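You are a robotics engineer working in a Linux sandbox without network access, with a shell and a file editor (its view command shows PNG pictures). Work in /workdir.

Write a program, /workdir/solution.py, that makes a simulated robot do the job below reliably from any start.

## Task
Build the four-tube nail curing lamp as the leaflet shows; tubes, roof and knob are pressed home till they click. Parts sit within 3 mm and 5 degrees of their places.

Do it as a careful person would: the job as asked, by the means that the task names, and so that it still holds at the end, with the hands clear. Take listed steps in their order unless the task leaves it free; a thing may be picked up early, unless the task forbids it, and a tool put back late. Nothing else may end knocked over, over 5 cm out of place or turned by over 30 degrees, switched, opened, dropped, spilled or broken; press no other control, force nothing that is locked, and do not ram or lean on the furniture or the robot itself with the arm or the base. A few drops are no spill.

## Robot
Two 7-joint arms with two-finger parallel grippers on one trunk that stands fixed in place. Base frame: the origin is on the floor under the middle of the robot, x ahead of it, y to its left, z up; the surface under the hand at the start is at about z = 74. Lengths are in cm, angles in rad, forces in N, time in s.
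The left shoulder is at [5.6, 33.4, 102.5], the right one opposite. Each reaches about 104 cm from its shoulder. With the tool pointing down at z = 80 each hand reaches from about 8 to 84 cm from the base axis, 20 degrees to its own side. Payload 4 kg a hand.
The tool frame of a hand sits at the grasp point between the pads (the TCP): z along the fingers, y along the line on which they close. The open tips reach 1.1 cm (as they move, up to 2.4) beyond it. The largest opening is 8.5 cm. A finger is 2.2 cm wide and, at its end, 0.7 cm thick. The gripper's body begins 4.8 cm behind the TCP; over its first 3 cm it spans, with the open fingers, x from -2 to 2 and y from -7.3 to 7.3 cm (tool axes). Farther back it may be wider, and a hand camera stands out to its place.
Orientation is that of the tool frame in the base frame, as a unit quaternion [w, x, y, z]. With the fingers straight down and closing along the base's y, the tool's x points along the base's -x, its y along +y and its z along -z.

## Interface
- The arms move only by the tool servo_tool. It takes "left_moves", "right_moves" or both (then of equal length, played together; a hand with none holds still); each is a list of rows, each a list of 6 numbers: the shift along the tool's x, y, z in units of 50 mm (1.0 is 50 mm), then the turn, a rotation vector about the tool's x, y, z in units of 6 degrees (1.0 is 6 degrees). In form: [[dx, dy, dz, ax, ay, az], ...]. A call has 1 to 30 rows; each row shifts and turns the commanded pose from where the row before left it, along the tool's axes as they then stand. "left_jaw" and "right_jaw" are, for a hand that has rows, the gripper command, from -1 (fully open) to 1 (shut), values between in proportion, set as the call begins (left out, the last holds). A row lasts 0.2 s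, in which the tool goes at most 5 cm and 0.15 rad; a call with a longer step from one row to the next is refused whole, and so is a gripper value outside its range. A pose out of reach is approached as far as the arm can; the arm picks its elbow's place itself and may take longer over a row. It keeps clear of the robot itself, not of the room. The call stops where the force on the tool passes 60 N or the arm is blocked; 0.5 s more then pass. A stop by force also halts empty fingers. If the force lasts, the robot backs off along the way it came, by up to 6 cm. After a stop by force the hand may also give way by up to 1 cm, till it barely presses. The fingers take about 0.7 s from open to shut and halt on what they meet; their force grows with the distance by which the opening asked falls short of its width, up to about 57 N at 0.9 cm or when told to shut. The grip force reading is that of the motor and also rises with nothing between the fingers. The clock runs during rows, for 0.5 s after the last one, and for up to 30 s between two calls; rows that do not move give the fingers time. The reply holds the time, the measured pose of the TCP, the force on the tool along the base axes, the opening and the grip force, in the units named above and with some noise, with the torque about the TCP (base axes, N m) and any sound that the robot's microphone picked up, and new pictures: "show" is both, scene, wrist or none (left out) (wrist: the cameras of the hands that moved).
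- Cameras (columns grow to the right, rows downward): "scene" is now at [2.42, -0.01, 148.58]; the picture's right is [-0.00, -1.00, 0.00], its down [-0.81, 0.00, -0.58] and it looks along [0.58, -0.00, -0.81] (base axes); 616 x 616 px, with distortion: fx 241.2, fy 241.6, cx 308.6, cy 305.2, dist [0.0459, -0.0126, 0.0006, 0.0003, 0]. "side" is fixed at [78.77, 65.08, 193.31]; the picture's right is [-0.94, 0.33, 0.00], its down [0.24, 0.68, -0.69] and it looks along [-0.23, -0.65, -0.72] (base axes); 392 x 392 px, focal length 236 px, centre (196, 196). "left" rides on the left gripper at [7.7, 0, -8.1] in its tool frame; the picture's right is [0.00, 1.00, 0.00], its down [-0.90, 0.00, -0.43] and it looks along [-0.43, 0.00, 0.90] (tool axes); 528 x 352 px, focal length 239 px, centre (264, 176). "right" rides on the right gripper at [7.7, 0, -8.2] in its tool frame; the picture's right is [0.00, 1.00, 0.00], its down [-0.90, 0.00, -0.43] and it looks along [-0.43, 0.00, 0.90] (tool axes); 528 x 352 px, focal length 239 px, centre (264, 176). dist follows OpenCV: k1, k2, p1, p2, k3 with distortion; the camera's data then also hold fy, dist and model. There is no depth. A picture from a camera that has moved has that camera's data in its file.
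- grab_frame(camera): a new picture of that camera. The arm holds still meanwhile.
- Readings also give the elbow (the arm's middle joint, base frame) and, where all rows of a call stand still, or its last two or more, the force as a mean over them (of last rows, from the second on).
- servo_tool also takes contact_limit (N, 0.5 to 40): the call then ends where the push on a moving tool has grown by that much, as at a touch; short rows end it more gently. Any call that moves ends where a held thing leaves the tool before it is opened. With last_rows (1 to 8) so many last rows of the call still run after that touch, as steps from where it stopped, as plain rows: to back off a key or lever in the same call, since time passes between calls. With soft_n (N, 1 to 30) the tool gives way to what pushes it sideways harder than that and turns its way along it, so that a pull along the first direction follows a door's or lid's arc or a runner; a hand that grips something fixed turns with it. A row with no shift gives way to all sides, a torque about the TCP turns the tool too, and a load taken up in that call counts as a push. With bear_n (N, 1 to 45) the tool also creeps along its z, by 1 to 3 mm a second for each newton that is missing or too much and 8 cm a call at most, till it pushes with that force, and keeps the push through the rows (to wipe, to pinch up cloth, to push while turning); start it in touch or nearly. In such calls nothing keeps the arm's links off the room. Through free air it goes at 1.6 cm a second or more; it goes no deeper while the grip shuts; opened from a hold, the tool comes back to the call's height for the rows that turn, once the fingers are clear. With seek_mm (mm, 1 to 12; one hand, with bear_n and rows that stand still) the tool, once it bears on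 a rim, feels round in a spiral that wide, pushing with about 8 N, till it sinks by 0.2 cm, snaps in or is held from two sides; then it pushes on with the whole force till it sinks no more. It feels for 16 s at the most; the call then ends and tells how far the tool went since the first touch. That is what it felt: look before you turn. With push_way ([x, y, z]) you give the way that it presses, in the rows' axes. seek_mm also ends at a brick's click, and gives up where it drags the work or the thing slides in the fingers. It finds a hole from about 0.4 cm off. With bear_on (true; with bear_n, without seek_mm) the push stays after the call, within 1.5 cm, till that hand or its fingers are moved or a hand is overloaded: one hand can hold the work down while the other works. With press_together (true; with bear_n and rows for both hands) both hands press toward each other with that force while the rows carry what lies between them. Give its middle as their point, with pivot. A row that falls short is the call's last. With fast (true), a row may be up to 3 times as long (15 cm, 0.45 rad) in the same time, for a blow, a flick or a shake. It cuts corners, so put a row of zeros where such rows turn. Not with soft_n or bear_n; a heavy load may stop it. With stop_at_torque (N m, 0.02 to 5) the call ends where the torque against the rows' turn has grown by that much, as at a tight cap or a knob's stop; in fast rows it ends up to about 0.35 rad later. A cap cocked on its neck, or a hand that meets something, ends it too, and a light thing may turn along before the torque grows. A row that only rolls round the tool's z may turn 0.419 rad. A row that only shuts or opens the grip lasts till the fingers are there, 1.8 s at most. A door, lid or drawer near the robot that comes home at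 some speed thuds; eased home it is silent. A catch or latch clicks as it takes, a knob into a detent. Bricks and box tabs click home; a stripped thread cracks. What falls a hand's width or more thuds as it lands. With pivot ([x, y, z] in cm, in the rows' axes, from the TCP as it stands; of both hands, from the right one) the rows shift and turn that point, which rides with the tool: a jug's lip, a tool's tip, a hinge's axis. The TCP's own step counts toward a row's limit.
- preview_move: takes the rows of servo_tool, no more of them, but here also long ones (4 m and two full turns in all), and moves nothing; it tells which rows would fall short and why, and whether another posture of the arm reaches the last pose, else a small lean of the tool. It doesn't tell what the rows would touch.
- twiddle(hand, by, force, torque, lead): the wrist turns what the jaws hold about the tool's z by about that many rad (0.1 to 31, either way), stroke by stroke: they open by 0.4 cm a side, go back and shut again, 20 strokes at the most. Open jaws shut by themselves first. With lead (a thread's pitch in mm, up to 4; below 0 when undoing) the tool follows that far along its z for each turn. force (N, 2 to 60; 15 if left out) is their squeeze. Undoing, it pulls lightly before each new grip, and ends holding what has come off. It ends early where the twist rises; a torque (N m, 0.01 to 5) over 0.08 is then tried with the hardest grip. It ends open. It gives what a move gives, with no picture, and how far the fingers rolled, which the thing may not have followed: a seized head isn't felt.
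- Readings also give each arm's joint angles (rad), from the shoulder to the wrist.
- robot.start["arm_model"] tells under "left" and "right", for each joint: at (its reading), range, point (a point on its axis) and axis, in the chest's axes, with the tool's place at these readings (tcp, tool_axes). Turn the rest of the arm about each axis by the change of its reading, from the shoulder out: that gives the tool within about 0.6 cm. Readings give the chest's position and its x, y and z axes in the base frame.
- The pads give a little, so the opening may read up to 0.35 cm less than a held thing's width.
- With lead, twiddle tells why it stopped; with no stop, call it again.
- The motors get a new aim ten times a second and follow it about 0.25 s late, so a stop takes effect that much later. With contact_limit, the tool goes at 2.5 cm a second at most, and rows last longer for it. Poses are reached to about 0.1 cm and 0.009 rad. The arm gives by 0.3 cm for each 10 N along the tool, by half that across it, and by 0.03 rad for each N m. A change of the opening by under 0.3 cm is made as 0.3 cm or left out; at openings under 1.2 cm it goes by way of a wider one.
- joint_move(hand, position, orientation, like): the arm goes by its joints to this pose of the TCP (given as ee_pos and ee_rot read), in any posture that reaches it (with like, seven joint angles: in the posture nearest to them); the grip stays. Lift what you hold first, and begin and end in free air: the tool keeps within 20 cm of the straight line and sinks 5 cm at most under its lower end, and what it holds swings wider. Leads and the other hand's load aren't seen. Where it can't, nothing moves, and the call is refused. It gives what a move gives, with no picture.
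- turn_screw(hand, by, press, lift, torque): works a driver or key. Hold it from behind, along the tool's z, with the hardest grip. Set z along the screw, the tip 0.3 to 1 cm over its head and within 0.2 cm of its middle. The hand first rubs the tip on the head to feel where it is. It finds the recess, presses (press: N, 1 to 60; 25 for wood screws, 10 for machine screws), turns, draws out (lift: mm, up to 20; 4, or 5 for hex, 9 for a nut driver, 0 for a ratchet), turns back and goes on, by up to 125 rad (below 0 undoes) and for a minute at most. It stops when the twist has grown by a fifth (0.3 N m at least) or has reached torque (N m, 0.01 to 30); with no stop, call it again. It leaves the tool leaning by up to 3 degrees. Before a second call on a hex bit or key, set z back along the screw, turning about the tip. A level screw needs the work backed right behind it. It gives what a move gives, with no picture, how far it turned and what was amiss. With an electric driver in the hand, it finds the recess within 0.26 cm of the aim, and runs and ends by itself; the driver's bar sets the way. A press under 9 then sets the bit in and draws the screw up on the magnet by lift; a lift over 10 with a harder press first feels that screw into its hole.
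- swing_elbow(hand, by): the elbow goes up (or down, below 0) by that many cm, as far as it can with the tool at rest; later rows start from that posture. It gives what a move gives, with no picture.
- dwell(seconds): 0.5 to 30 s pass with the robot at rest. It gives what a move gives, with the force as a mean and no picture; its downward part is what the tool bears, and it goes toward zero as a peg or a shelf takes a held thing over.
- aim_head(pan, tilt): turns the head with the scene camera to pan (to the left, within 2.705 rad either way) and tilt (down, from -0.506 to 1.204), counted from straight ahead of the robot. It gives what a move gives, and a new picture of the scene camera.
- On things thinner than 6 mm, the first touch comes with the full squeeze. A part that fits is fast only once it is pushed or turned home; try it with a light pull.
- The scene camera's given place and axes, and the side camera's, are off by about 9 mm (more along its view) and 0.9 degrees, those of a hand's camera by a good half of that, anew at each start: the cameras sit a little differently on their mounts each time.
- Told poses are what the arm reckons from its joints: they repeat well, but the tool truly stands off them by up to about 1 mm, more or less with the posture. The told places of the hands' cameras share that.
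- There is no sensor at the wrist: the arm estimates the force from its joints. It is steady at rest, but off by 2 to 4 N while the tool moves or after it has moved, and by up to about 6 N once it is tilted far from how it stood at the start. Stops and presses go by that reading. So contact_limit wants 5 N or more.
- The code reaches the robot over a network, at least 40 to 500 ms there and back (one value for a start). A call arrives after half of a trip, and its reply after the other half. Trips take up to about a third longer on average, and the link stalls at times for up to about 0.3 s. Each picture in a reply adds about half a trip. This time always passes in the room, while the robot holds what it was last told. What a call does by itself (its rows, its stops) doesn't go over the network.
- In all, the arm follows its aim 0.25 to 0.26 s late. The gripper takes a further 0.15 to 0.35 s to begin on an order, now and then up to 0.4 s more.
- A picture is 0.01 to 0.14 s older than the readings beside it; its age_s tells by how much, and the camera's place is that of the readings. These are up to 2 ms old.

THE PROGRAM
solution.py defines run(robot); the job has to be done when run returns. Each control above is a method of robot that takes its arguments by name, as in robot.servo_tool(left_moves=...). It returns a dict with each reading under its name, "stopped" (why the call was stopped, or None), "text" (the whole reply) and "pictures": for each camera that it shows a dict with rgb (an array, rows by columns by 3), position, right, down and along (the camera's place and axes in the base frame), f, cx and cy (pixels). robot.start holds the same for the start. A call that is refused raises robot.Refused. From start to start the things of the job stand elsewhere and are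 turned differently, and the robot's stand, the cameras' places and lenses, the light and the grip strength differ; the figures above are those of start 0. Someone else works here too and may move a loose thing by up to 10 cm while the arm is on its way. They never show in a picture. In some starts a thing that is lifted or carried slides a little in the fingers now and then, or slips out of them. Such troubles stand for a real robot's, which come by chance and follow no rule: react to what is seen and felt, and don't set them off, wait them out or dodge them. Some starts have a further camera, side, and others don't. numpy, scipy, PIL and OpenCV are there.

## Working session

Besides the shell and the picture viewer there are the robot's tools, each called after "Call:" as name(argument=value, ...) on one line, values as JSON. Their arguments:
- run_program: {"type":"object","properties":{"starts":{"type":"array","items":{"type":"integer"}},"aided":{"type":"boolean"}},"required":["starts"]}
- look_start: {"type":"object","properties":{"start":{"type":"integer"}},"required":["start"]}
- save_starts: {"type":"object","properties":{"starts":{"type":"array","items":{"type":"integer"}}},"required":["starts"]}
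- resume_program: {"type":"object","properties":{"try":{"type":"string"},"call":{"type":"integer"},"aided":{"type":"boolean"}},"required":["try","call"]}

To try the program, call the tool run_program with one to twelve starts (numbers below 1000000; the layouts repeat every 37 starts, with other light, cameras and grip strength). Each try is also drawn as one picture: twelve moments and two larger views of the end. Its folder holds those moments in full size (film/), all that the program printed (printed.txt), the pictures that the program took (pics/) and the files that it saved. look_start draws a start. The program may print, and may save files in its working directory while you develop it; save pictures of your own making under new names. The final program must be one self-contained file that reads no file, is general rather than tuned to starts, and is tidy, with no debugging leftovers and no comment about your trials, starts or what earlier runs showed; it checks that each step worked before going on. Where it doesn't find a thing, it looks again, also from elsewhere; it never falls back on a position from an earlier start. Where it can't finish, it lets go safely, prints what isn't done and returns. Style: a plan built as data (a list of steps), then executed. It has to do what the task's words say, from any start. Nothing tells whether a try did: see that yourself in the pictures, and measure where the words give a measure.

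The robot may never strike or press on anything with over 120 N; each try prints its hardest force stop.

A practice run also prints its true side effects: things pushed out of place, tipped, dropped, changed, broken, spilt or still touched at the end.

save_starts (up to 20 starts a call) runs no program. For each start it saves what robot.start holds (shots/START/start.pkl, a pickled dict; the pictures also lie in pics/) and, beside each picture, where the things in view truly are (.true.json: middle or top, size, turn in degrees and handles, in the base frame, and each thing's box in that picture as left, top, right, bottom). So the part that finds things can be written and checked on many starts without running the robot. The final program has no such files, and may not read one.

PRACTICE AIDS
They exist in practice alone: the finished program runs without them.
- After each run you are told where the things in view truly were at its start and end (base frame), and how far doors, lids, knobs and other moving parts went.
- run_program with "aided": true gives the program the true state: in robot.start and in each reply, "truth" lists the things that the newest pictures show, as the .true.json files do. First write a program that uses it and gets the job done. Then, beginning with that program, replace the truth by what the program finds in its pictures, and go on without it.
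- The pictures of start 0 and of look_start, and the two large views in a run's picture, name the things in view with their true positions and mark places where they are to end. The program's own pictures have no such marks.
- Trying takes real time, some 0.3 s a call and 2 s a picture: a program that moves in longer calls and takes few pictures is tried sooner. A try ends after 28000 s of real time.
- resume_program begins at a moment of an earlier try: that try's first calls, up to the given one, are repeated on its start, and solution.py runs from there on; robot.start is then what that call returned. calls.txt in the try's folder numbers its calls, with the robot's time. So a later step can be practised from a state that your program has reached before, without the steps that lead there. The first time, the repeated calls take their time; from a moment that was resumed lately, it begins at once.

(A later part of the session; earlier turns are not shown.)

```bash
cd /workdir && cat src/50_choose.py src/60_travel.py dev/x2.py dev/lib.py dev/shapefit.py dev/fit_body.py dev/rec.py dev/truth.py dev/layouts.py
```

```text
# ---------------------------------------------------------------- choosing hands, grips and postures

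HOVER = 9.0


def room_clearance(T, gap, body):
    """A hand's least gap to the table and to the leaflet, which leans back behind the work."""
    balls = placed_balls(T, hand_balls(gap))
    x, y, z = (balls[:, :3] - body[:3, 3]).T
    foot = max(17, x[0] + 5)
    slope = (foot + 0.55 * z - x) / np.hypot(1, 0.55)
    leaflet = np.max([slope, np.abs(y) - 26, z - 28], axis=0)
    return (np.minimum(leaflet, z + 1.5) - balls[:, 3]).min()


def housing_clearance(balls, body):
    centre = np.array([0, (HOUSING_FACE + HOUSING_BACK) / 2, 0])
    half = np.array([12.2, (HOUSING_BACK - HOUSING_FACE) / 2, HOUSING_TOP])
    local = apply(inverse(body), balls[:, :3])
    box = np.linalg.norm(np.maximum(np.abs(local - centre) - half, 0), axis=1)
    shaft = np.linalg.norm(local - (*SHAFT, HOUSING_TOP + 0.5), axis=1) - 0.7
    return (np.minimum(box, shaft) - balls[:, 3]).min()


@dataclass
class Choice:
    cost: float
    hand: Hand
    grip: Grip
    spin: np.ndarray  # which of its like ways round the part goes in
    take_joints: np.ndarray
    seat_joints: np.ndarray
    hold: np.ndarray = None  # the other hand's pose on the housing, in the body's frame
    hold_joints: np.ndarray = None


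def taking_path(hand, part, grip):
    """Tool poses: hovering over the part, just above it, and gripping it."""
    tip = shift(0, 0, finger_reach(grip.width))
    T = part @ grip.tool @ tip @ turn("x", grip.twist) @ inverse(tip)
    return [hand.arm.eased(raised(T, HOVER)), raised(T, 3), T]


def seating_path(hand, body, step, tool_in_part):
    """Tool poses: hovering over the lamp, just short of the part's place, and with the part in it."""
    seated = step.seat @ tool_in_part
    before = body @ moved(seated, LEAD_IN[step.kind])
    return [hand.arm.eased(raised(before, RISE[step.kind])), before, body @ seated]


def station_cost(hand, poses, gap, body):
    cost, joints = hand.arm.posture_for(poses)
    if np.isfinite(cost):
        cost += 2 * max(-room_clearance(poses[-1], gap, body), 0) ** 2
    return cost, joints


HOLDS = [(shift(x, 8.3, HOUSING_TOP) @ turn("z", way) @ turn("y", lean) @ turn("z", facing - way)
          @ turn("x", 180) @ shift(0, 0, -finger_reach(0) - 0.9 * np.sin(np.radians(lean))),
          (lean / 40) ** 2 + (x / 5) ** 2)
         for x in (-4, 0, 3) for lean in (0, 15, 30, 45)
         for way in (range(0, 360, 30) if lean else (0,)) for facing in range(0, 360, 45)]


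def hold_options(hand, body):
    """Ways for a hand to press on top of the housing."""
    options = []
    for hold, cost in HOLDS:
        T = body @ hold
        more, _ = station_cost(hand, [raised(T, 5), T], 0, body)
        balls = placed_balls(T, hand_balls(0))
        if np.isfinite(more) and housing_clearance(balls[8:], body) > 1.5:
            options.append((cost + more, hold, np.r_[balls, placed_balls(raised(T, 5), hand_balls(0))]))
    return options


def add_hold(choice, path, body, options):
    """Complete a choice with the way to hold the body down that leaves most room."""
    worker, holder = choice.hand, choice.hand.other
    swept = [placed_balls(T, hand_balls(choice.grip.opening)) for T in path]
    swept.append(worker.arm.link_balls(*worker.arm.forward(choice.seat_joints)[:2]))
    swept = np.concatenate(swept)
    if not options:
        choice.cost = np.inf
        return
    gaps = clearance(np.array([option[2] for option in options]), swept)
    costs = np.array([option[0] for option in options]) + 0.8 * np.maximum(3 - gaps, 0) ** 2
    costs[gaps < 0.5] = np.inf
    best = np.inf
    for index in np.argsort(costs)[:12]:
        T = body @ options[index][1]
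        cost, joints = holder.arm.posture_for([raised(T, 5), T], swept)
        if cost + costs[index] < best:
            best, choice.hold, choice.hold_joints = cost + costs[index], options[index][1], joints
    choice.cost += best


def choose(hands, step, part, body):
    """The hand and grip with which this part is best taken and put in its place."""
    choices = []
    for hand in hands:
        holds, seats = None, {}
        for grip in GRIPS[step.kind]:
            cost, take_joints = station_cost(hand, taking_path(hand, part, grip), grip.opening, body)
            if not np.isfinite(cost):
                continue
            for angle in SYMMETRY[step.kind]:
                spin = turn("z", angle)
                path = seating_path(hand, body, step, spin @ grip.tool)
                key = np.round(path[-1], 2).__add__(0.0).tobytes()
                if key not in seats:
                    seats[key] = station_cost(hand, path, grip.opening, body)
                more, seat_joints = seats[key]
                if not np.isfinite(more):
                    continue
                roll = 0.05 * abs(seat_joints[6] - take_joints[6])
                choice = Choice(grip.cost + cost + more + roll, hand, grip, spin, take_joints, seat_joints)
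                if step.kind == "tube":
                    holds = hold_options(hand.other, body) if holds is None else holds
                    add_hold(choice, path, body, holds)
                choices.append(choice)
    best = min(choices, key=lambda choice: choice.cost, default=None)
    if best is None or not np.isfinite(best.cost):
        raise Trouble("no hand reaches both the part and its place")
    return best


# ---------------------------------------------------------------- getting about

TRAVEL_LEVEL = 13.0  # over the table; clears the finished lamp


def swing_clearance(hand, start, end, load, body):
    """Least gap to the work, the leaflet and the other arm along a move by the joints."""
    others, least = hand.other.balls(), np.inf
    own = np.r_[hand_balls(hand.gap), load]
    for share in np.linspace(0, 1, 21):
        elbow, wrist, T = hand.arm.forward(start + share * (end - start))
        balls = placed_balls(T, own)
        height = (balls[:, 2] - balls[:, 3]).min() - body[2, 3]
        least = min(least, height - TRAVEL_LEVEL + 3.5, room_clearance(T, hand.gap, body) + 2,
                    clearance(np.r_[balls, hand.arm.link_balls(elbow, wrist)], others))
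    return least


def aloft(hand, T, load, body, extra=0.0):
    """The pose lifted until hand and load are over everything on the table."""
    balls = placed_balls(T, np.r_[hand_balls(hand.gap), load])
    lift = body[2, 3] + TRAVEL_LEVEL + extra - (balls[:, 2] - balls[:, 3]).min()
    return hand.arm.eased(raised(T, lift)) if lift > 0.3 else T


def nearest_posture(hand, T, like):
    options = hand.arm.postures(T)
    if options is None or not np.isfinite(options[1]).any():
        return None
    q, cost, _ = options
    return q[np.argmin(np.abs(q - like).sum(axis=1) + np.where(np.isfinite(cost), 0, np.inf))]


def resting_pose(hand, body):
    side = np.sign(hand.arm.shoulder[1])
    return shift(38, 48 * side, body[2, 3] + 30) @ turn("z", 135) @ turn("x", 180)


def travel(hand, target, joints, body, load=np.empty((0, 4))):
    """Bring a hand to a pose in the given posture, over the work and round the other arm."""
    distance, angle = apart(hand.tool, target)
    if distance < 8 and angle < 30 and np.abs(joints - hand.joints).max() < 0.45:
        return hand.move(target)
    routes = []
    for detour, extra in itertools.product((False, True), (0, 3, 6, 10)):
        first, last = (aloft(hand, T, load, body, extra) for T in (hand.tool, target))
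        stops = [(last, nearest_posture(hand, last, joints))]
        if detour:
            rest = moved(last, resting_pose(hand, body)[:3, 3] - last[:3, 3])
            stops.insert(0, (rest, nearest_posture(hand, rest, joints)))
        chain = [nearest_posture(hand, first, hand.joints)] + [q for _, q in stops]
        if any(q is None for q in chain):
            continue
        room = min(swing_clearance(hand, a, b, load, body) for a, b in zip(chain, chain[1:]))
        routes.append((room, first, stops))
        if room > 2:
            break
    if not routes:
        raise Trouble(f"the {hand.name} hand finds no way there")
    _, first, stops = max(routes, key=lambda route: route[0])
    if apart(hand.tool, first)[0] > 0.3:
        hand.move(first)
    for stop in stops:
        hand.swing(*stop)
    return hand.move(target)


def go(hand, target, body):
    cost, joints = hand.arm.posture_for([target])
    if not np.isfinite(cost):
        raise Trouble(f"out of the {hand.name} hand's reach")
    return travel(hand, target, joints, body)


def park(hand, body):
    if apart(hand.tool, resting_pose(hand, body))[0] > 5:
        go(hand, resting_pose(hand, body), body)

def run(robot):
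    robot = Recorder(robot); rd = dict(robot.start)
    L, R = Hand(robot, 'left', rd), Hand(robot, 'right', rd); L.other, R.other = R, L
    W = true_poses(robot.start['truth']); body = W['body'][0]
    def pic(h, *kinds):
        r = robot.grab_frame(camera=h.name); P = true_poses(r['truth'])
        for k in kinds:
            for T in P.get(k, []):
                T = inverse(body) @ T
                if np.abs(T[:2, 3]).max() < 15: print('      ', len(robot.log), k, np.round(T[:3, 3], 2), round(heading(T[:, 0])), [t['tilt'] for t in r['truth'] if k in t['name']])
    def say(h, tag, ref=None):
        T = inverse(body) @ h.tool
        ex = [l[:60] for l in rd['text'].split('\n') if not l.startswith(('t:', 'left', 'right', 'chest'))]
        print(len(robot.log), tag, np.round(T[:3, 3] - (0 if ref is None else (inverse(body) @ ref)[:3, 3]), 2), 'F', np.round(h.force @ body[:3, :3], 1), 'g', h.gap, *ex)
    def fetch(step, part):
        c = choose([L, R], step, part, body); h = c.hand
        park(h.other, body)
        path = taking_path(h, part, c.grip)
        h.rest(1, gap=c.grip.opening)
        travel(h, path[0], c.take_joints, body); pic(h)
        h.move(path[1]); pic(h); h.move(path[2], stride=1); h.rest(gap=0); say(h, 'gripped', path[2]); pic(h)
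        h.move(path[1], stride=1); h.move(path[0]); pic(h)
        path = seating_path(h, body, step, c.spin @ c.grip.tool)
        travel(h, path[0], c.seat_joints, body, placed_balls(inverse(c.grip.tool), part_balls(step.kind))); pic(h)
        h.move(path[1]); h.move(path[1]); say(h, 'before', path[1]); pic(h, step.kind)
        return c, h, path
    try:
        for k, step in enumerate(PLAN[5:7]):
            c, h, path = fetch(step, sorted(W['wall'], key=lambda T: T[0, 3])[k])
            for off in ([(.35, 0, 0), (.2, 0, 0), (-.12, 0, 0), (0, 0, 1.5), (0, 0, 0)], [(0, -.4, 0), (0, -.2, 0), (0, .2, 0), (0, 0, 0)])[k]:
                T = body @ step.seat @ shift(off[0], off[1], 0) @ turn('z', off[2]) @ c.spin @ c.grip.tool
                h.move(raised(T, 2)); h.move(raised(T, 1.5)); h.move(raised(T, -.4), stride=.2, contact_limit=7); say(h, str(off), T); pic(h, 'wall')
            h.rest(6, bear_n=12, push_way=[0, 0, 1]); say(h, 'bear', T)
            h.rest(2); say(h, 'after', T)
            h.rest(gap=c.grip.opening); say(h, 'open', T); h.move(path[0]); pic(h, 'wall', 'body')
        for step in PLAN[7:]:
            c, h, path = fetch(step, W[step.kind][0])
            for off in ([(.3, 0), (0, -.3), (0, 0)] if step.kind == 'roof' else [(.35, 0), (0, .2), (0, 0)]):
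                T = body @ step.seat @ shift(*off, 0) @ c.spin @ c.grip.tool
                h.move(raised(T, 2)); h.move(raised(T, 1.5)); h.move(raised(T, -.4), stride=.2, contact_limit=6); say(h, str(off), T); pic(h, step.kind)
                if 'snap' in rd['text']: break
            for i in range(10):
                h.move_by([0, 0, -.15], rest=2); say(h, 'push', T)
                if 'heard' in rd['text']: break
            pic(h, step.kind, 'wall')
            h.move_by([0, 0, .15 * i]); h.rest(gap=c.grip.opening); h.move(raised(T, 9)); pic(h, step.kind, 'body')
    finally: robot.save()
import sys,glob,pickle,json,time; sys.path.insert(0,'/workdir/dev')
exec(''.join(open(f).read() for f in sorted(glob.glob('/workdir/src/*.py'))+['/workdir/dev/truth.py']))
from layouts import layout
np.set_printoptions(precision=3,suppress=True,linewidth=170)
TOLD=pose(Rotation.from_matrix([[0,-0.9028,-0.4301],[1,0,0],[0,-0.4301,0.9028]]).as_matrix(),(7.69,0,-8.13))
class FakeHand:
    def __init__(s,name,mount=TOLD): s.name=name; s.mount=mount.copy(); s.told_mount=TOLD.copy(); s.balance=np.ones(3,np.float32)
def file_view(f,hand,gap=8.53):
    j=json.load(open(f[:-4]+'.json')); j['rgb']=cv2.imread(f)[...,::-1].copy()
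    v=View(hand,j,told_camera(j)@inverse(TOLD),gap); v.name=f; return v
def draw(view,items,S=2,screens=(),spread=1.2):
    im=cv2.resize(np.clip(view.raw,0,255).astype(np.uint8)[...,::-1],None,fx=S,fy=S,interpolation=cv2.INTER_CUBIC)
    for k,T in items:
        sh=SHAPES[k] if isinstance(k,str) else k
        o=visible_outline(sh,T,view,list(screens)+([(view.tool,finger_boxes(view.gap))] if sh is not SHAPES['fingers'] else []))
        if not len(o[0]): continue
        off,w,_,_=seek_edges(view,inverse(view.camera)@T,o,spread)
        for p,d in zip(view.pixels(apply(inverse(view.camera)@T,o[0])),off):
            cv2.circle(im,tuple((((p+.5)*S-.5)*16).astype(int)),14,(0,200,0) if abs(d)<.6 else (0,200,255) if abs(d)<1.3 else (0,0,255),-1,cv2.LINE_AA,4)
    cv2.putText(im,'/'.join(getattr(view,'name','').replace('/pics','').split('/')[-2:]),(3,14),0,.5,(255,0,0),1)
    return im
def sheet(ims,cols=2,out='/workdir/pics/m.png'):
    ims=list(ims)+[np.zeros_like(ims[0])]*(-len(ims)%cols)
    cv2.imwrite(out,np.concatenate([np.concatenate(ims[i:i+cols],1) for i in range(0,len(ims),cols)],0))
exec(open('/workdir/dev/lib.py').read())
def shapefit(make,p,obs,hands=(),iters=6,psig=0.3,vsig=leeway(.05,.05,.05,.08,.08,.08),spreads=(2.5,2,1.5,1.2,1.2,1.2),verbose=True,fixed=()):
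    """obs: list of [view, pose, screens, sigma or None]; every observation has its own small pose error"""
    p=dict(p); p0=dict(p); names=[k for k in p if k not in fixed]; n=len(names); H=list(hands); T=[o[1].copy() for o in obs]
    for sp in spreads:
        S=make(p); D=[make({**p,k:p[k]+1e-3}) for k in names]
        N=n+6*len(H); A=np.zeros((N,N)); b=np.zeros(N); back=[]; res={}; 
        for o,Ti in zip(obs,T):
            v=o[0]; sc=list(o[2])+[(v.tool,finger_boxes(v.gap))]; sg=vsig if o[3] is None else o[3]
            ol=visible_outline(S,Ti,v,sc)
            if len(ol[0])<10: back.append(None); continue
            off,w,Jt,Jc=seek_edges(v,inverse(v.camera)@Ti,ol,sp); root=np.sqrt(w/(1+(off/(.6*sp))**2)**2)/PIXEL_NOISE
            J=np.zeros((len(off),N))
            for j,d in enumerate(D):
                if len(d.point)!=len(S.point): continue
                k=ol[4]; sight=unit(apply(inverse(Ti),v.camera[:3,3])-S.point[k]); f1=(S.normal[k]*sight).sum(1); f2=(S.other[k]*sight).sum(1)
                cr=(np.minimum(f1,f2)>.02)&np.any(S.normal[k]!=S.other[k],1); bulge=np.where(cr[:,None],unit(S.outward[k]),ol[2])
                dp=d.point[k]-S.point[k]+(d.radius[k]-S.radius[k])[:,None]*(bulge-S.normal[k]-S.other[k])
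                J[:,j]=(Jt[:,:3]*dp).sum(1)/1e-3
            if v.hand in H: i=n+6*H.index(v.hand); J[:,i:i+6]=Jc
            J*=root[:,None]; Jt=Jt*root[:,None]; r=off*root
            C=np.linalg.inv(Jt.T@Jt+np.diag(sg**-2)); g=Jt.T@r-difference(o[1],Ti)/sg**2; E=J.T@Jt
            A+=J.T@J-E@C@E.T; b+=J.T@r-E@C@g; back.append((C,g,E))
            for i,c,d in zip(S.index[ol[4]],ol[3],off): res.setdefault((i,c),[]).append(d)
        A[:n,:n]+=np.eye(n)/psig**2; b[:n]-=np.array([p[k]-p0[k] for k in names])/psig**2; A[n:,n:]+=np.eye(N-n)*1e-2
        x=np.linalg.solve(A,b)
        for k,d in zip(names,x): p[k]+=d
        for i,h in enumerate(H): h.mount=h.mount@nudge(x[n+6*i:n+6*i+6])
        for i,bk in enumerate(back):
            if bk: T[i]=T[i]@nudge(bk[0]@(bk[1]-bk[2].T@x))
    if verbose:
        sd=np.sqrt(np.diag(np.linalg.inv(A)))
        print(' '.join('%s=%.3f(%.0f)'%(k,p[k],1000*s) for k,s in zip(names,sd)))
        for h in H: d=difference(TOLD,h.mount); print(h.name,d[:3],np.degrees(d[3:]))
        d=np.array([difference(o[1],t) for o,t in zip(obs,T)]); print('view errors mean',d.mean(0)[:3],np.degrees(d.mean(0)[3:]),'sd',d.std(0)[:3],np.degrees(d.std(0)[3:]))
    return p,T,res
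def report(res,edges):
    for (i,c),d in sorted(res.items()):
        d=np.array(d); ok=np.abs(d)<2
        if len(d)>60: print(i,c,((edges[i][0]+edges[i][1])/2).round(1),'xyz'[np.argmax(abs(edges[i][0]-edges[i][1]))],len(d),'found %.2f'%ok.mean(),'med %.2f sd %.2f'%(np.median(d[ok]),d[ok].std()) if ok.any() else '')
exec(open('/workdir/dev/shapefit.py').read())
def edges(p):
    plate = ((-p['px'], -p['pf'], 0), (p['px'], p['pb'], p['pz']))
    housing = ((-p['hx'], p['hf'], FLOOR), (p['hx'], p['hb'], p['hz']))
    tracks = both_sides((p['ti'], -p['tf'], FLOOR), (p['to'], 5, p['tz']))
    E = block(*plate, ANY, p['pr'], ["-z"]) + block(*housing, ANY, p['hr'], ["-z"])
    for track in tracks: E += block(*track, ANY, without=["-z", "+y"])
    for x in (-p['gx'], p['gx']): E += patch((x, p['gy'], p['tz']), (p['gw'], 0, 0), (0, p['gl'], 0), DARK)
    for s in (-1,1):
        for x,z in ((p['s1'],p['z1']),(p['s2'],p['z2'])): E += patch((s*x, p['sy'], z), (p['sw'], 0, 0), (0, 0, p['sh']), DARK)
    E += rod((p['kx'],p['ky'], 9.2), (p['kx'],p['ky'], 10.1), p['kr'], DARK)
    return E,[plate,housing]+tracks
make=lambda p:Shape(*edges(p),0.61)
p=dict(px=12.2,pf=10.5,pb=10.5,pz=1.1,pr=.3,hx=12.2,hf=5,hb=10.5,hz=9.2,hr=.4,ti=10.65,to=11.75,tf=10.2,tz=2.25,gx=11.2,gy=-2.6,gw=.25,gl=7.35,s1=2.7,s2=8.1,z1=7.15,z2=5.15,sy=5,sw=1.35,sh=.45,kx=7,ky=7.75,kr=.3)
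if __name__=='__main__':
    x=np.load('dev/cal_right.npy'); R=FakeHand('right',TOLD@nudge([*x[3:],*x[:3]]))
    x=np.load('dev/cal_left.npy'); L=FakeHand('left',TOLD@nudge([*x[3:],*x[:3]]))
    B=shift(50,2,74)@turn('z',-90)
    V=[file_view(f,R) for d in('004','005') for f in sorted(glob.glob(f'runs/{d}_start2/pics/*_right.png'))[1:]]
    obs=[[v,B,[],None] for v in V if len(visible_outline(SHAPES['body'],B,v,[])[0])>150]
    p,T,res=shapefit(make,p,obs,[R]); report(res,edges(p)[0]); np.save('dev/mount2_right.npy',R.mount)

import pickle, time
class Recorder:
    """Development only: logs every call."""
    def __init__(self, robot):
        self._r = robot; self.start = robot.start; self.Refused = robot.Refused; self.log = []
        self.add('start', {}, robot.start)
    def add(self, name, kw, reply):
        r = {k: v for k, v in reply.items() if k != 'pictures'}
        r['pictures'] = {c: {k: v for k, v in p.items() if k != 'rgb'} for c, p in reply.get('pictures', {}).items()}
        self.log.append((name, kw, r))
    def note(self, *a): self.log.append(('note', a, {}))
    def save(self): pickle.dump(self.log, open('log.pkl', 'wb'))
    def __getattr__(self, name):
        f = getattr(self._r, name)
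        def call(**kw):
            try: reply = f(**kw)
            except self.Refused as e:
                self.log.append((name, kw, {'refused': str(e)})); raise
            self.add(name, kw, reply); return reply
        return call

def true_pose(t):
    """Development only: part frame from a truth entry (tilt ignored)."""
    n = t['name']; c = np.array(t['centre'], float); yaw = t.get('yaw', 0)
    if n == 'tube lamp body': return 'body', shift(c[0], c[1], t['foot_top_z'][0]) @ turn('z', yaw)
    if n == 'mirror pan': return 'pan', shift(*c) @ turn('z', yaw) @ shift(0, 0, -0.8)
    if n == 'plug-in lamp tube': return 'tube', shift(*c) @ turn('z', yaw)
    if n == 'mirror side wall': return 'wall', shift(c[0], c[1], sum(t['foot_top_z']) / 2 - 3.85) @ turn('z', yaw + 90)
    if n == 'lamp roof': return 'roof', shift(*c) @ turn('z', yaw) @ shift(0, 0, -1.4)
    if n == 'timer knob': return 'knob', shift(*c) @ turn('z', yaw) @ shift(0, 0, -0.8)
    return None, None
def true_poses(things):
    out = {}
    for t in things:
        k, T = true_pose(t)
        if k: out.setdefault(k, []).append(T)
    return out
import pickle,json,glob,numpy as np
def layout(n):
    T={}
    for f in sorted(glob.glob(f'shots/{n}/pics/*.true.json')):
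        j=json.load(open(f))
        for t in (j if isinstance(j,list) else j['things']):
            T.setdefault(t['name'],{})[tuple(t['centre'])]=t
    return {k:list(v.values()) for k,v in T.items()}
if __name__=='__main__':
    print(json.dumps(layout(2))[:1500])
    for n in range(37):
        s=pickle.load(open(f'shots/{n}/start.pkl','rb')); L=layout(n)
        f=lambda k:' '.join('%5.1f %5.1f %4.1f %4.0f %2.0f'%(*t['centre'],t['yaw'],t['tilt']) for t in L.get(k,[]))
        print('%2d'%n,'B',f('tube lamp body'),'|TB',f('lamp tube board')[:22],'|P',f('mirror pan'),'|R',f('lamp roof'),'|',np.round(s['left_joint angles'],1).tolist(),np.round(s['right_joint angles'],1).tolist())
```

View /workdir/start0/pics/000_scene.png

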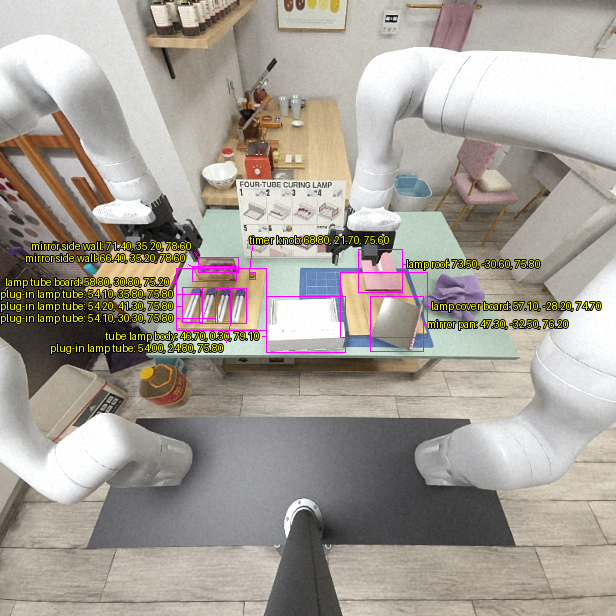

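```bash
cd /workdir && python3 dev/layouts.py | cut -c1-260; for d in 004 005 006 007 008 012; do echo $d; ls runs/${d}_start2/pics/*.png | wc -l; done; cat dev/mont.py
```

```text
{"tube lamp body": [{"name": "tube lamp body", "centre": [50.0, 2.0, 79.1], "size": [24.4, 21.0, 10.2], "yaw": -90.0, "tilt": 0, "foot_top_z": [74.0, 84.2], "box": [100, 219, 175, 275]}], "mirror pan": [{"name": "mirror pan", "centre": [43.8, -28.9, 76.3], "si
 0 B  46.7   0.3 79.1   93  0 |TB  58.8  30.8 75.2  -91  |P  47.3 -32.5 76.2  -25  3 |R  73.5 -30.6 75.8   -1  2 | [-0.8, 0.7, -1.7, 1.5, 0.7, 1.7, 2.4] [0.1, 0.4, -0.5, 1.4, 0.2, 1.5, 2.5]
 1 B  60.0   7.0 79.1  -90  0 |TB  63.5  36.5 75.2  -90  |P  50.8 -22.5 76.3   79  0 |R  78.0 -28.8 75.8    4  2 | [-1.0, 0.4, -1.4, 1.5, 0.4, 1.6, 2.7] [0.4, 0.4, -0.3, 1.2, 0.1, 1.6, 2.5]
 2 B  50.0   2.0 79.1  -90  0 |TB  53.5  31.5 75.2  -90  |P  43.8 -28.9 76.3  -85  0 |R  58.3 -27.8 76.2  -85  0 | [2.4, -0.8, 1.3, 1.5, 0.8, 1.8, 2.2] [0.7, 0.3, -0.1, 1.5, 0.0, 1.4, 2.3]
 3 B  65.0   2.0 79.1  -90  0 |TB  68.4  31.3 75.2  -88  |P  54.9 -27.7 76.2  -82 10 |R  73.4 -27.1 76.2   89  0 | [-0.9, 0.4, -1.4, 1.5, 0.4, 1.5, 2.7] [0.4, 0.4, -0.3, 1.4, 0.1, 1.4, 2.4]
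 4 B  55.0 -13.0 79.1  -90  0 |TB  58.5  16.5 75.2  -90  |P  43.8 -41.6 76.1 -172  4 |R  63.9 -42.9 76.2  -85  0 | [-0.2, 0.5, -0.8, 1.5, 0.3, 1.3, 2.6] [-0.5, 0.4, -1.0, 1.5, 0.4, 1.4, 2.6]
 5 B  55.0  -8.0 79.1  -90  0 |TB  58.5  21.5 75.2  -90  |P  45.8 -36.6 76.3 -178  0 |R  65.1 -38.4 76.2  -93  0 | [-0.1, 0.3, -0.4, 1.4, 0.1, 1.4, 2.9] [0.0, 0.6, -0.6, 1.3, 0.3, 1.4, 2.5]
 6 B  60.0   2.0 79.1  -90  0 |TB  63.5  31.5 75.2  -90  |P  50.8 -32.3 76.2   97  4 |R  69.4 -27.4 76.2  -90  0 | [0.5, 0.4, 0.9, 1.4, -0.3, 1.4, -2.7] [0.7, 0.3, -0.1, 1.5, 0.0, 1.3, 2.4]
 7 B  50.8 -12.1 79.1   89  0 |TB  53.5  16.5 75.2  -90  |P  39.5 -44.5 76.2  -98 11 |R  60.1 -42.6 76.2  -92  0 | [-0.0, 0.2, -0.5, 1.5, 0.1, 1.5, 2.6] [-0.4, 0.5, -1.0, 1.4, 0.4, 1.4, 2.5]
 8 B  60.0  -8.0 79.1  -90  0 |TB  63.5  21.5 75.2  -90  |P  52.1 -35.8 76.3 -123  0 |R  70.9 -36.9 76.2  -92  0 | [-0.5, 0.4, -0.8, 1.4, 0.3, 1.4, 2.8] [-0.3, 0.3, -0.9, 1.5, 0.2, 1.5, 2.6]
 9 B  50.0  -3.0 79.1  -90  0 |TB  53.5  26.5 75.2  -90  |P  37.9 -38.4 76.0   89 10 |R  68.9 -35.9 75.8   -5  2 | [-0.2, 0.4, -0.5, 1.5, 0.2, 1.3, 2.8] [0.2, 0.6, -0.5, 1.2, 0.3, 1.4, 2.5]
10 B  60.0  -8.0 79.1  -90  0 |TB  63.5  21.5 75.2  -90  |P  50.6 -37.3 76.3 -115  0 |R  69.8 -36.4 76.2  -92  0 | [-0.6, 0.6, -1.3, 1.4, 0.6, 1.6, 2.5] [0.0, 0.3, -0.7, 1.4, 0.2, 1.4, 2.5]
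11 B  55.0   7.0 79.1  -90  0 |TB  58.5  36.5 75.2  -90  |P  49.1 -24.1 76.3  -86  0 |R  63.7 -23.1 76.2  -86  0 | [0.5, 0.5, 1.2, 1.4, -0.5, 1.6, -2.6] [0.4, 0.4, -0.3, 1.2, 0.1, 1.6, 2.5]
12 B  65.0  -8.0 79.1  -90  0 |TB  69.0  21.2 75.2  -90  |P  52.6 -35.8 76.3   79  0 |R  72.7 -36.0 76.2  -87  0 | [-0.0, 0.2, -0.5, 1.5, 0.1, 1.4, 2.6] [-0.3, 0.5, -0.9, 1.4, 0.4, 1.4, 2.5]
13 B  60.0  -8.0 79.1  -90  0 |TB  63.5  21.5 75.2  -90  |P  56.5 -37.7 76.3  -92  0 |R  71.1 -38.2 76.2  -92  0 | [-0.3, 0.4, -0.7, 1.5, 0.2, 1.3, 2.7] [0.1, 0.4, -0.6, 1.4, 0.2, 1.5, 2.5]
14 B  49.4  -7.6 79.1 -174  0 |TB  58.3  21.2 75.2  -88  |P  47.3 -36.5 76.3   76  0 |R  66.1 -34.9 76.2  -89  0 | [0.0, 0.2, -0.4, 1.5, 0.1, 1.5, 2.7] [-0.1, 0.5, -0.7, 1.4, 0.4, 1.4, 2.5]
15 B  50.0  -3.0 79.1  -90  0 |TB  54.0  25.5 75.2  -90  |P  40.6 -31.8 76.3  102  0 |R  64.0 -40.3 75.8  173  2 | [0.6, 0.5, 1.2, 1.4, -0.5, 1.6, -2.7] [-0.1, 0.5, -0.7, 1.3, 0.3, 1.4, 2.5]
16 B  50.0   7.0 79.1  -90  0 |TB  53.5  36.5 75.2  -90  |P  43.9 -23.2 76.3  -84  0 |R  58.4 -21.6 76.2  -84  0 | [-0.8, 0.3, -1.0, 1.6, 0.2, 1.4, 2.9] [0.8, 0.3, -0.0, 1.4, 0.0, 1.4, 2.3]
17 B  50.0  -3.0 79.1  -90  0 |TB  53.5  26.5 75.2  -90  |P  42.4 -34.9 76.3   85  0 |R  67.6 -35.4 75.8 -171  2 | [-0.5, 0.5, -0.8, 1.4, 0.4, 1.4, 2.8] [0.3, 0.4, -0.3, 1.4, 0.1, 1.4, 2.4]
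18 B  60.0   7.0 79.1  -90  0 |TB  63.5  36.5 75.2  -90  |P  53.4 -21.2 76.3  -95  0 |R  68.0 -22.6 76.2  -95  0 | [1.1, 0.4, 1.6, 1.6, -0.4, 1.6, -2.6] [0.7, 0.4, -0.0, 1.5, 0.0, 1.3, 2.3]
19 B  55.6   6.0 79.1  176  0 |TB  64.0  35.9 75.2  -91  |P  50.2 -21.5 76.3  -85  0 |R  69.0 -24.3 76.2  -91  0 | [0.3, 0.4, 0.7, 1.5, -0.2, 1.4, -2.8] [0.8, 0.3, 0.0, 1.3, -0.0, 1.5, 2.4]
20 B  48.1  -2.5 79.1   85  0 |TB  53.5  26.5 75.2  -90  |P  45.0 -33.1 76.3  -94  0 |R  59.5 -34.0 76.2  -94  0 | [-0.5, 0.3, -0.8, 1.5, 0.2, 1.4, 2.8] [0.3, 0.4, -0.4, 1.3, 0.1, 1.5, 2.5]
21 B  55.0   2.0 79.1  -90  0 |TB  58.5  31.5 75.2  -90  |P  50.2 -27.9 76.3  -84  0 |R  64.7 -26.4 76.2  -84  0 | [-0.4, 0.3, -0.7, 1.5, 0.2, 1.5, 2.8] [0.6, 0.3, -0.2, 1.5, 0.0, 1.3, 2.4]
22 B  50.0  -8.0 79.1  -90  0 |TB  53.5  21.5 75.2  -90  |P  39.3 -40.5 76.3 -124  0 |R  58.5 -36.6 76.2  -87  0 | [-0.1, 0.2, -0.5, 1.6, 0.1, 1.4, 2.7] [-0.3, 0.3, -1.0, 1.5, 0.3, 1.5, 2.5]
23 B  65.0  -8.0 79.1  -90  0 |TB  68.5  21.5 75.2  -90  |P  55.9 -36.5 76.3 -163  0 |R  75.1 -36.3 76.2  -87  0 | [-0.7, 0.5, -1.2, 1.6, 0.5, 1.3, 2.6] [-0.4, 0.6, -1.1, 1.5, 0.5, 1.4, 2.4]
24 B  65.0  -8.0 79.1  -90  0 |TB  68.5  21.5 75.2  -90  |P  58.0 -36.1 76.3  -91  0 |R  72.6 -36.2 76.2  -91  0 | [-0.4, 0.7, -1.2, 1.5, 0.6, 1.4, 2.3] [-0.2, 0.6, -0.9, 1.4, 0.4, 1.4, 2.5]
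25 B  56.7 -12.6 79.1   92  0 |TB  63.5  16.5 75.2  -90  |P  51.1 -39.3 76.2  101  4 |R  68.8 -44.3 76.2  -91  0 | [-0.1, 0.4, -0.6, 1.5, 0.2, 1.3, 2.7] [-0.5, 0.4, -1.2, 1.5, 0.4, 1.5, 2.4]
26 B  50.0  -3.0 79.1  -90  0 |TB  53.5  26.5 75.2  -90  |P  45.4 -31.1 76.3  -93  0 |R  69.0 -34.2 75.8    0  2 | [-0.7, 0.5, -1.2, 1.6, 0.5, 1.4, 2.6] [0.1, 0.3, -0.6, 1.3, 0.2, 1.6, 2.5]
27 B  55.0  -1.3 79.1  177  0 |TB  58.5  31.5 75.2  -90  |P  47.4 -29.9 76.3 -105  0 |R  65.4 -28.4 76.2  -92  0 | [0.7, 0.4, 1.2, 1.6, -0.4, 1.4, -2.6] [0.4, 0.4, -0.3, 1.4, 0.1, 1.4, 2.5]
28 B  56.5  -0.7 79.1 -179  0 |TB  63.5  31.5 75.2  -90  |P  51.2 -26.4 76.3  122  0 |R  70.5 -27.7 76.2  -93  0 | [1.1, 0.4, 1.5, 1.5, -0.4, 1.6, -2.7] [0.4, 0.4, -0.3, 1.3, 0.1, 1.4, 2.5]
29 B  60.0  -3.0 79.1  -90  0 |TB  63.5  26.5 75.2  -90  |P  50.4 -33.7 76.3   77  0 |R  68.1 -31.6 76.2  -88  0 | [-0.4, 0.1, -0.7, 1.6, 0.1, 1.5, 2.8] [0.3, 0.4, -0.5, 1.3, 0.2, 1.5, 2.4]
30 B  50.0 -13.0 79.1  -90  0 |TB  53.3  16.0 75.2  -90  |P  36.5 -49.9 76.0   85 10 |R  57.9 -43.1 76.2  -86  0 | [-0.2, 0.3, -0.8, 1.4, 0.2, 1.5, 2.5] [-0.2, 0.3, -0.8, 1.5, 0.2, 1.5, 2.5]
31 B  49.1  -9.6 79.1   86  0 |TB  58.5  21.5 75.2  -90  |P  48.0 -35.4 76.3   87  0 |R  65.7 -37.5 76.2  -90  0 | [-0.5, 0.3, -0.8, 1.5, 0.2, 1.4, 2.8] [0.1, 0.4, -0.6, 1.4, 0.2, 1.4, 2.4]
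32 B  60.0  -8.0 79.1  -90  0 |TB  63.5  21.5 75.2  -90  |P  55.7 -38.9 76.3  -87  0 |R  70.3 -38.2 76.2  -87  0 | [-0.7, 0.6, -1.3, 1.5, 0.5, 1.5, 2.5] [-0.0, 0.3, -0.6, 1.4, 0.2, 1.5, 2.6]
33 B  65.0  -8.0 79.1  -90  0 |TB  68.5  21.5 75.2  -90  |P  54.5 -34.4 76.3  105  0 |R  73.4 -37.1 76.2  -92  0 | [-0.2, 0.2, -0.6, 1.5, 0.1, 1.4, 2.7] [0.0, 0.4, -0.7, 1.4, 0.2, 1.4, 2.4]
34 B  55.0   2.0 79.1  -90  0 |TB  58.8  30.9 75.2  -90  |P  42.8 -28.5 76.3 -119 11 |R  63.1 -28.9 76.2  -98  0 | [-0.7, 0.6, -1.3, 1.5, 0.5, 1.5, 2.5] [0.6, 0.3, -0.1, 1.4, 0.0, 1.4, 2.4]
35 B  65.0  -8.0 79.1  -90  0 |TB  68.5  21.5 75.2  -90  |P  56.0 -41.1 76.3  -58  0 |R  75.2 -38.0 76.2  -89  0 | [-0.2, 0.5, -0.8, 1.4, 0.4, 1.4, 2.5] [-0.4, 0.6, -1.1, 1.4, 0.5, 1.5, 2.4]
36 B  56.3  -4.0 79.1  177  0 |TB  53.2  25.1 75.2  -85  |P  42.5 -29.8 76.3   92  0 |R  66.8 -35.6 75.8 -171  2 | [-0.5, 0.3, -0.8, 1.4, 0.3, 1.5, 2.8] [-0.0, 0.3, -0.7, 1.5, 0.2, 1.4, 2.5]
004
19
005
43
006
27
007
28
008
10
012
49
import cv2,sys,numpy as np
# mont.py out scale cols files...
out,sc,cols=sys.argv[1],float(sys.argv[2]),int(sys.argv[3])
ims=[]
for f in sys.argv[4:]:
    rot=f.endswith('@'); f=f.rstrip('@')
    a=cv2.imread(f)
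    if rot: a=a[::-1,::-1].copy()
    a=cv2.resize(a,None,fx=sc,fy=sc,interpolation=cv2.INTER_CUBIC if sc>1 else cv2.INTER_AREA)
    cv2.putText(a,f.split('/')[-1][:-4] if 'shots' not in f else f.split('/')[1],(3,14),0,0.5,(0,0,255),1)
    ims.append(a)
H=max(a.shape[0] for a in ims);W=max(a.shape[1] for a in ims)
rows=(len(ims)+cols-1)//cols
M=np.zeros((rows*H,cols*W,3),np.uint8)
for i,a in enumerate(ims): M[i//cols*H:i//cols*H+a.shape[0],i%cols*W:i%cols*W+a.shape[1]]=a
cv2.imwrite(out,M)
```

```bash
cd /workdir && ls runs/012_start2/pics/*.png | xargs -n1 basename | tr '\n' ' '; python3 dev/mont.py pics/m.png 0.6 6 $(ls runs/012_start2/pics/*.png | sed -n 4,49p)
```

```text
000_left.png 000_right.png 000_scene.png 000_side.png 008_left.png 010_left.png 014_left.png 017_left.png 022_left.png 025_left.png 030_left.png 034_left.png 039_left.png 044_left.png 048_left.png 054_left.png 059_left.png 062_left.png 065_left.png 069_left.png 073_left.png 077_left.png 081_left.png 086_left.png 091_left.png 095_left.png 101_left.png 109_right.png 111_right.png 114_right.png 118_right.png 122_right.png 126_right.png 130_right.png 135_right.png 139_right.png 152_right.png 156_right.png 164_left.png 166_left.png 169_left.png 172_left.png 177_left.png 180_left.png 184_left.png 189_left.png 193_left.png 205_left.png 209_left.png 
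```

View /workdir/pics/m.png

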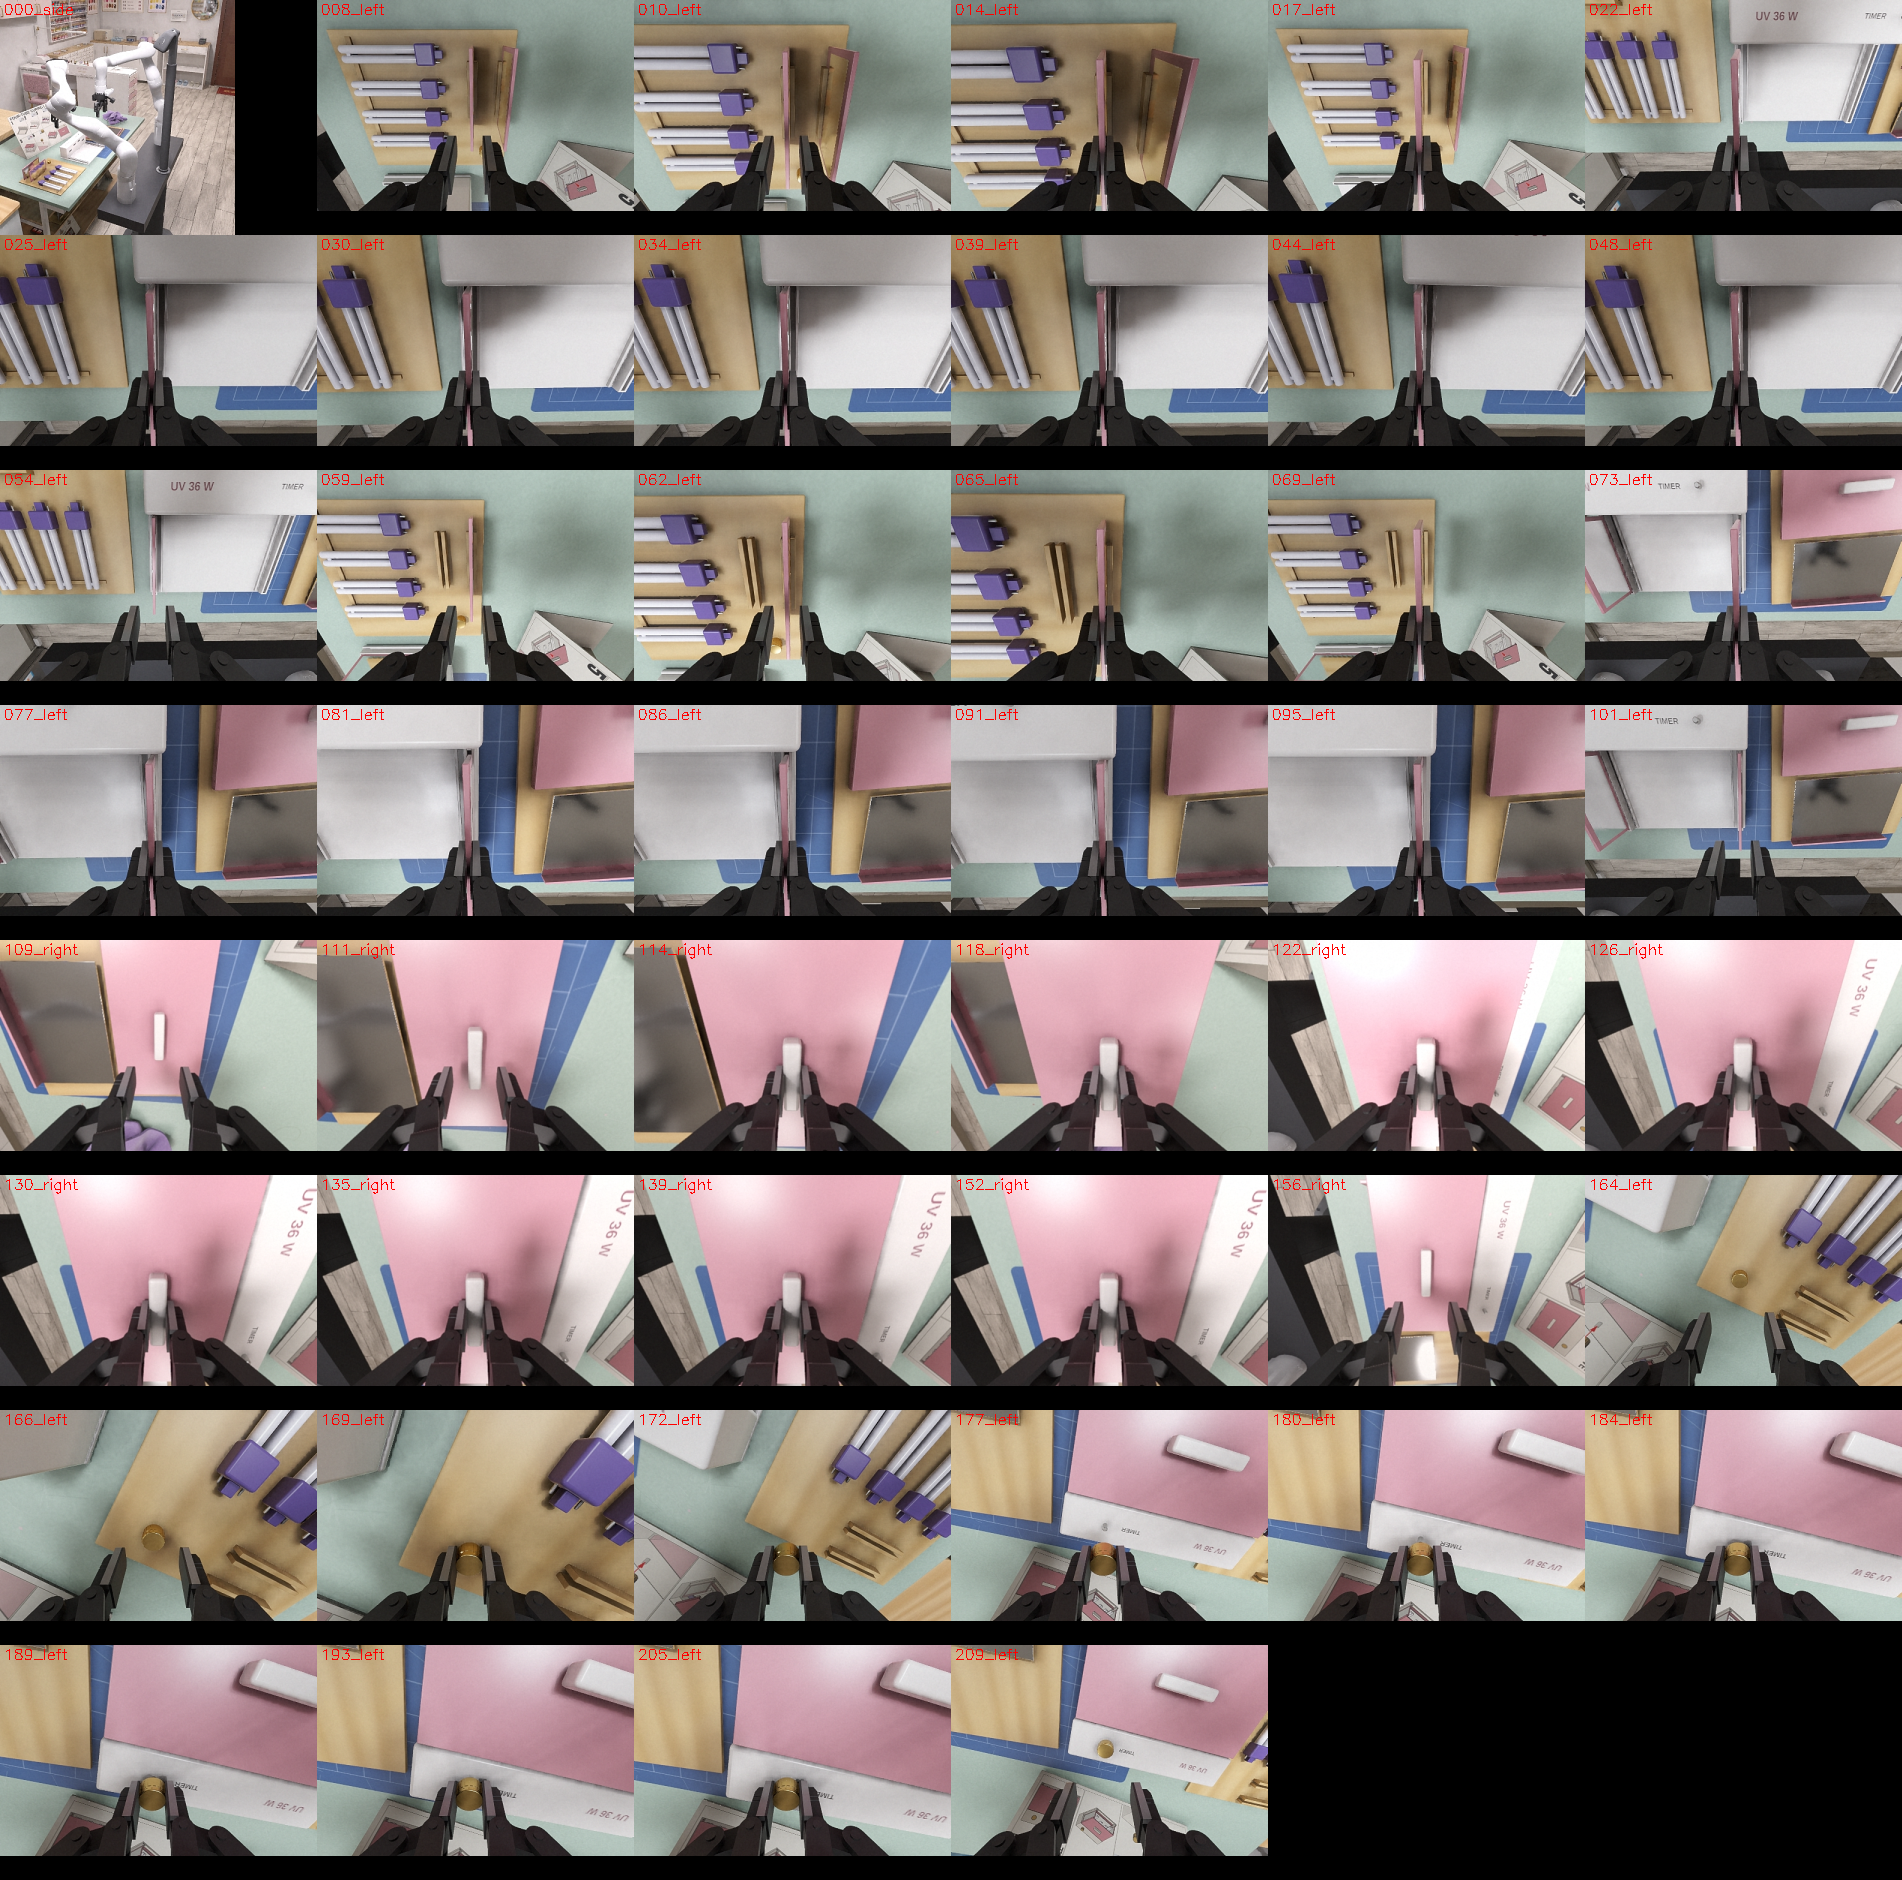

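```bash
cd /workdir && python3 dev/mont.py pics/m.png 0.6 6 $(ls runs/004_start2/pics/*.png | sed -n 5,49p) $(ls runs/005_start2/pics/*.png | sed -n 5,49p)
```

```text
(no output)
```

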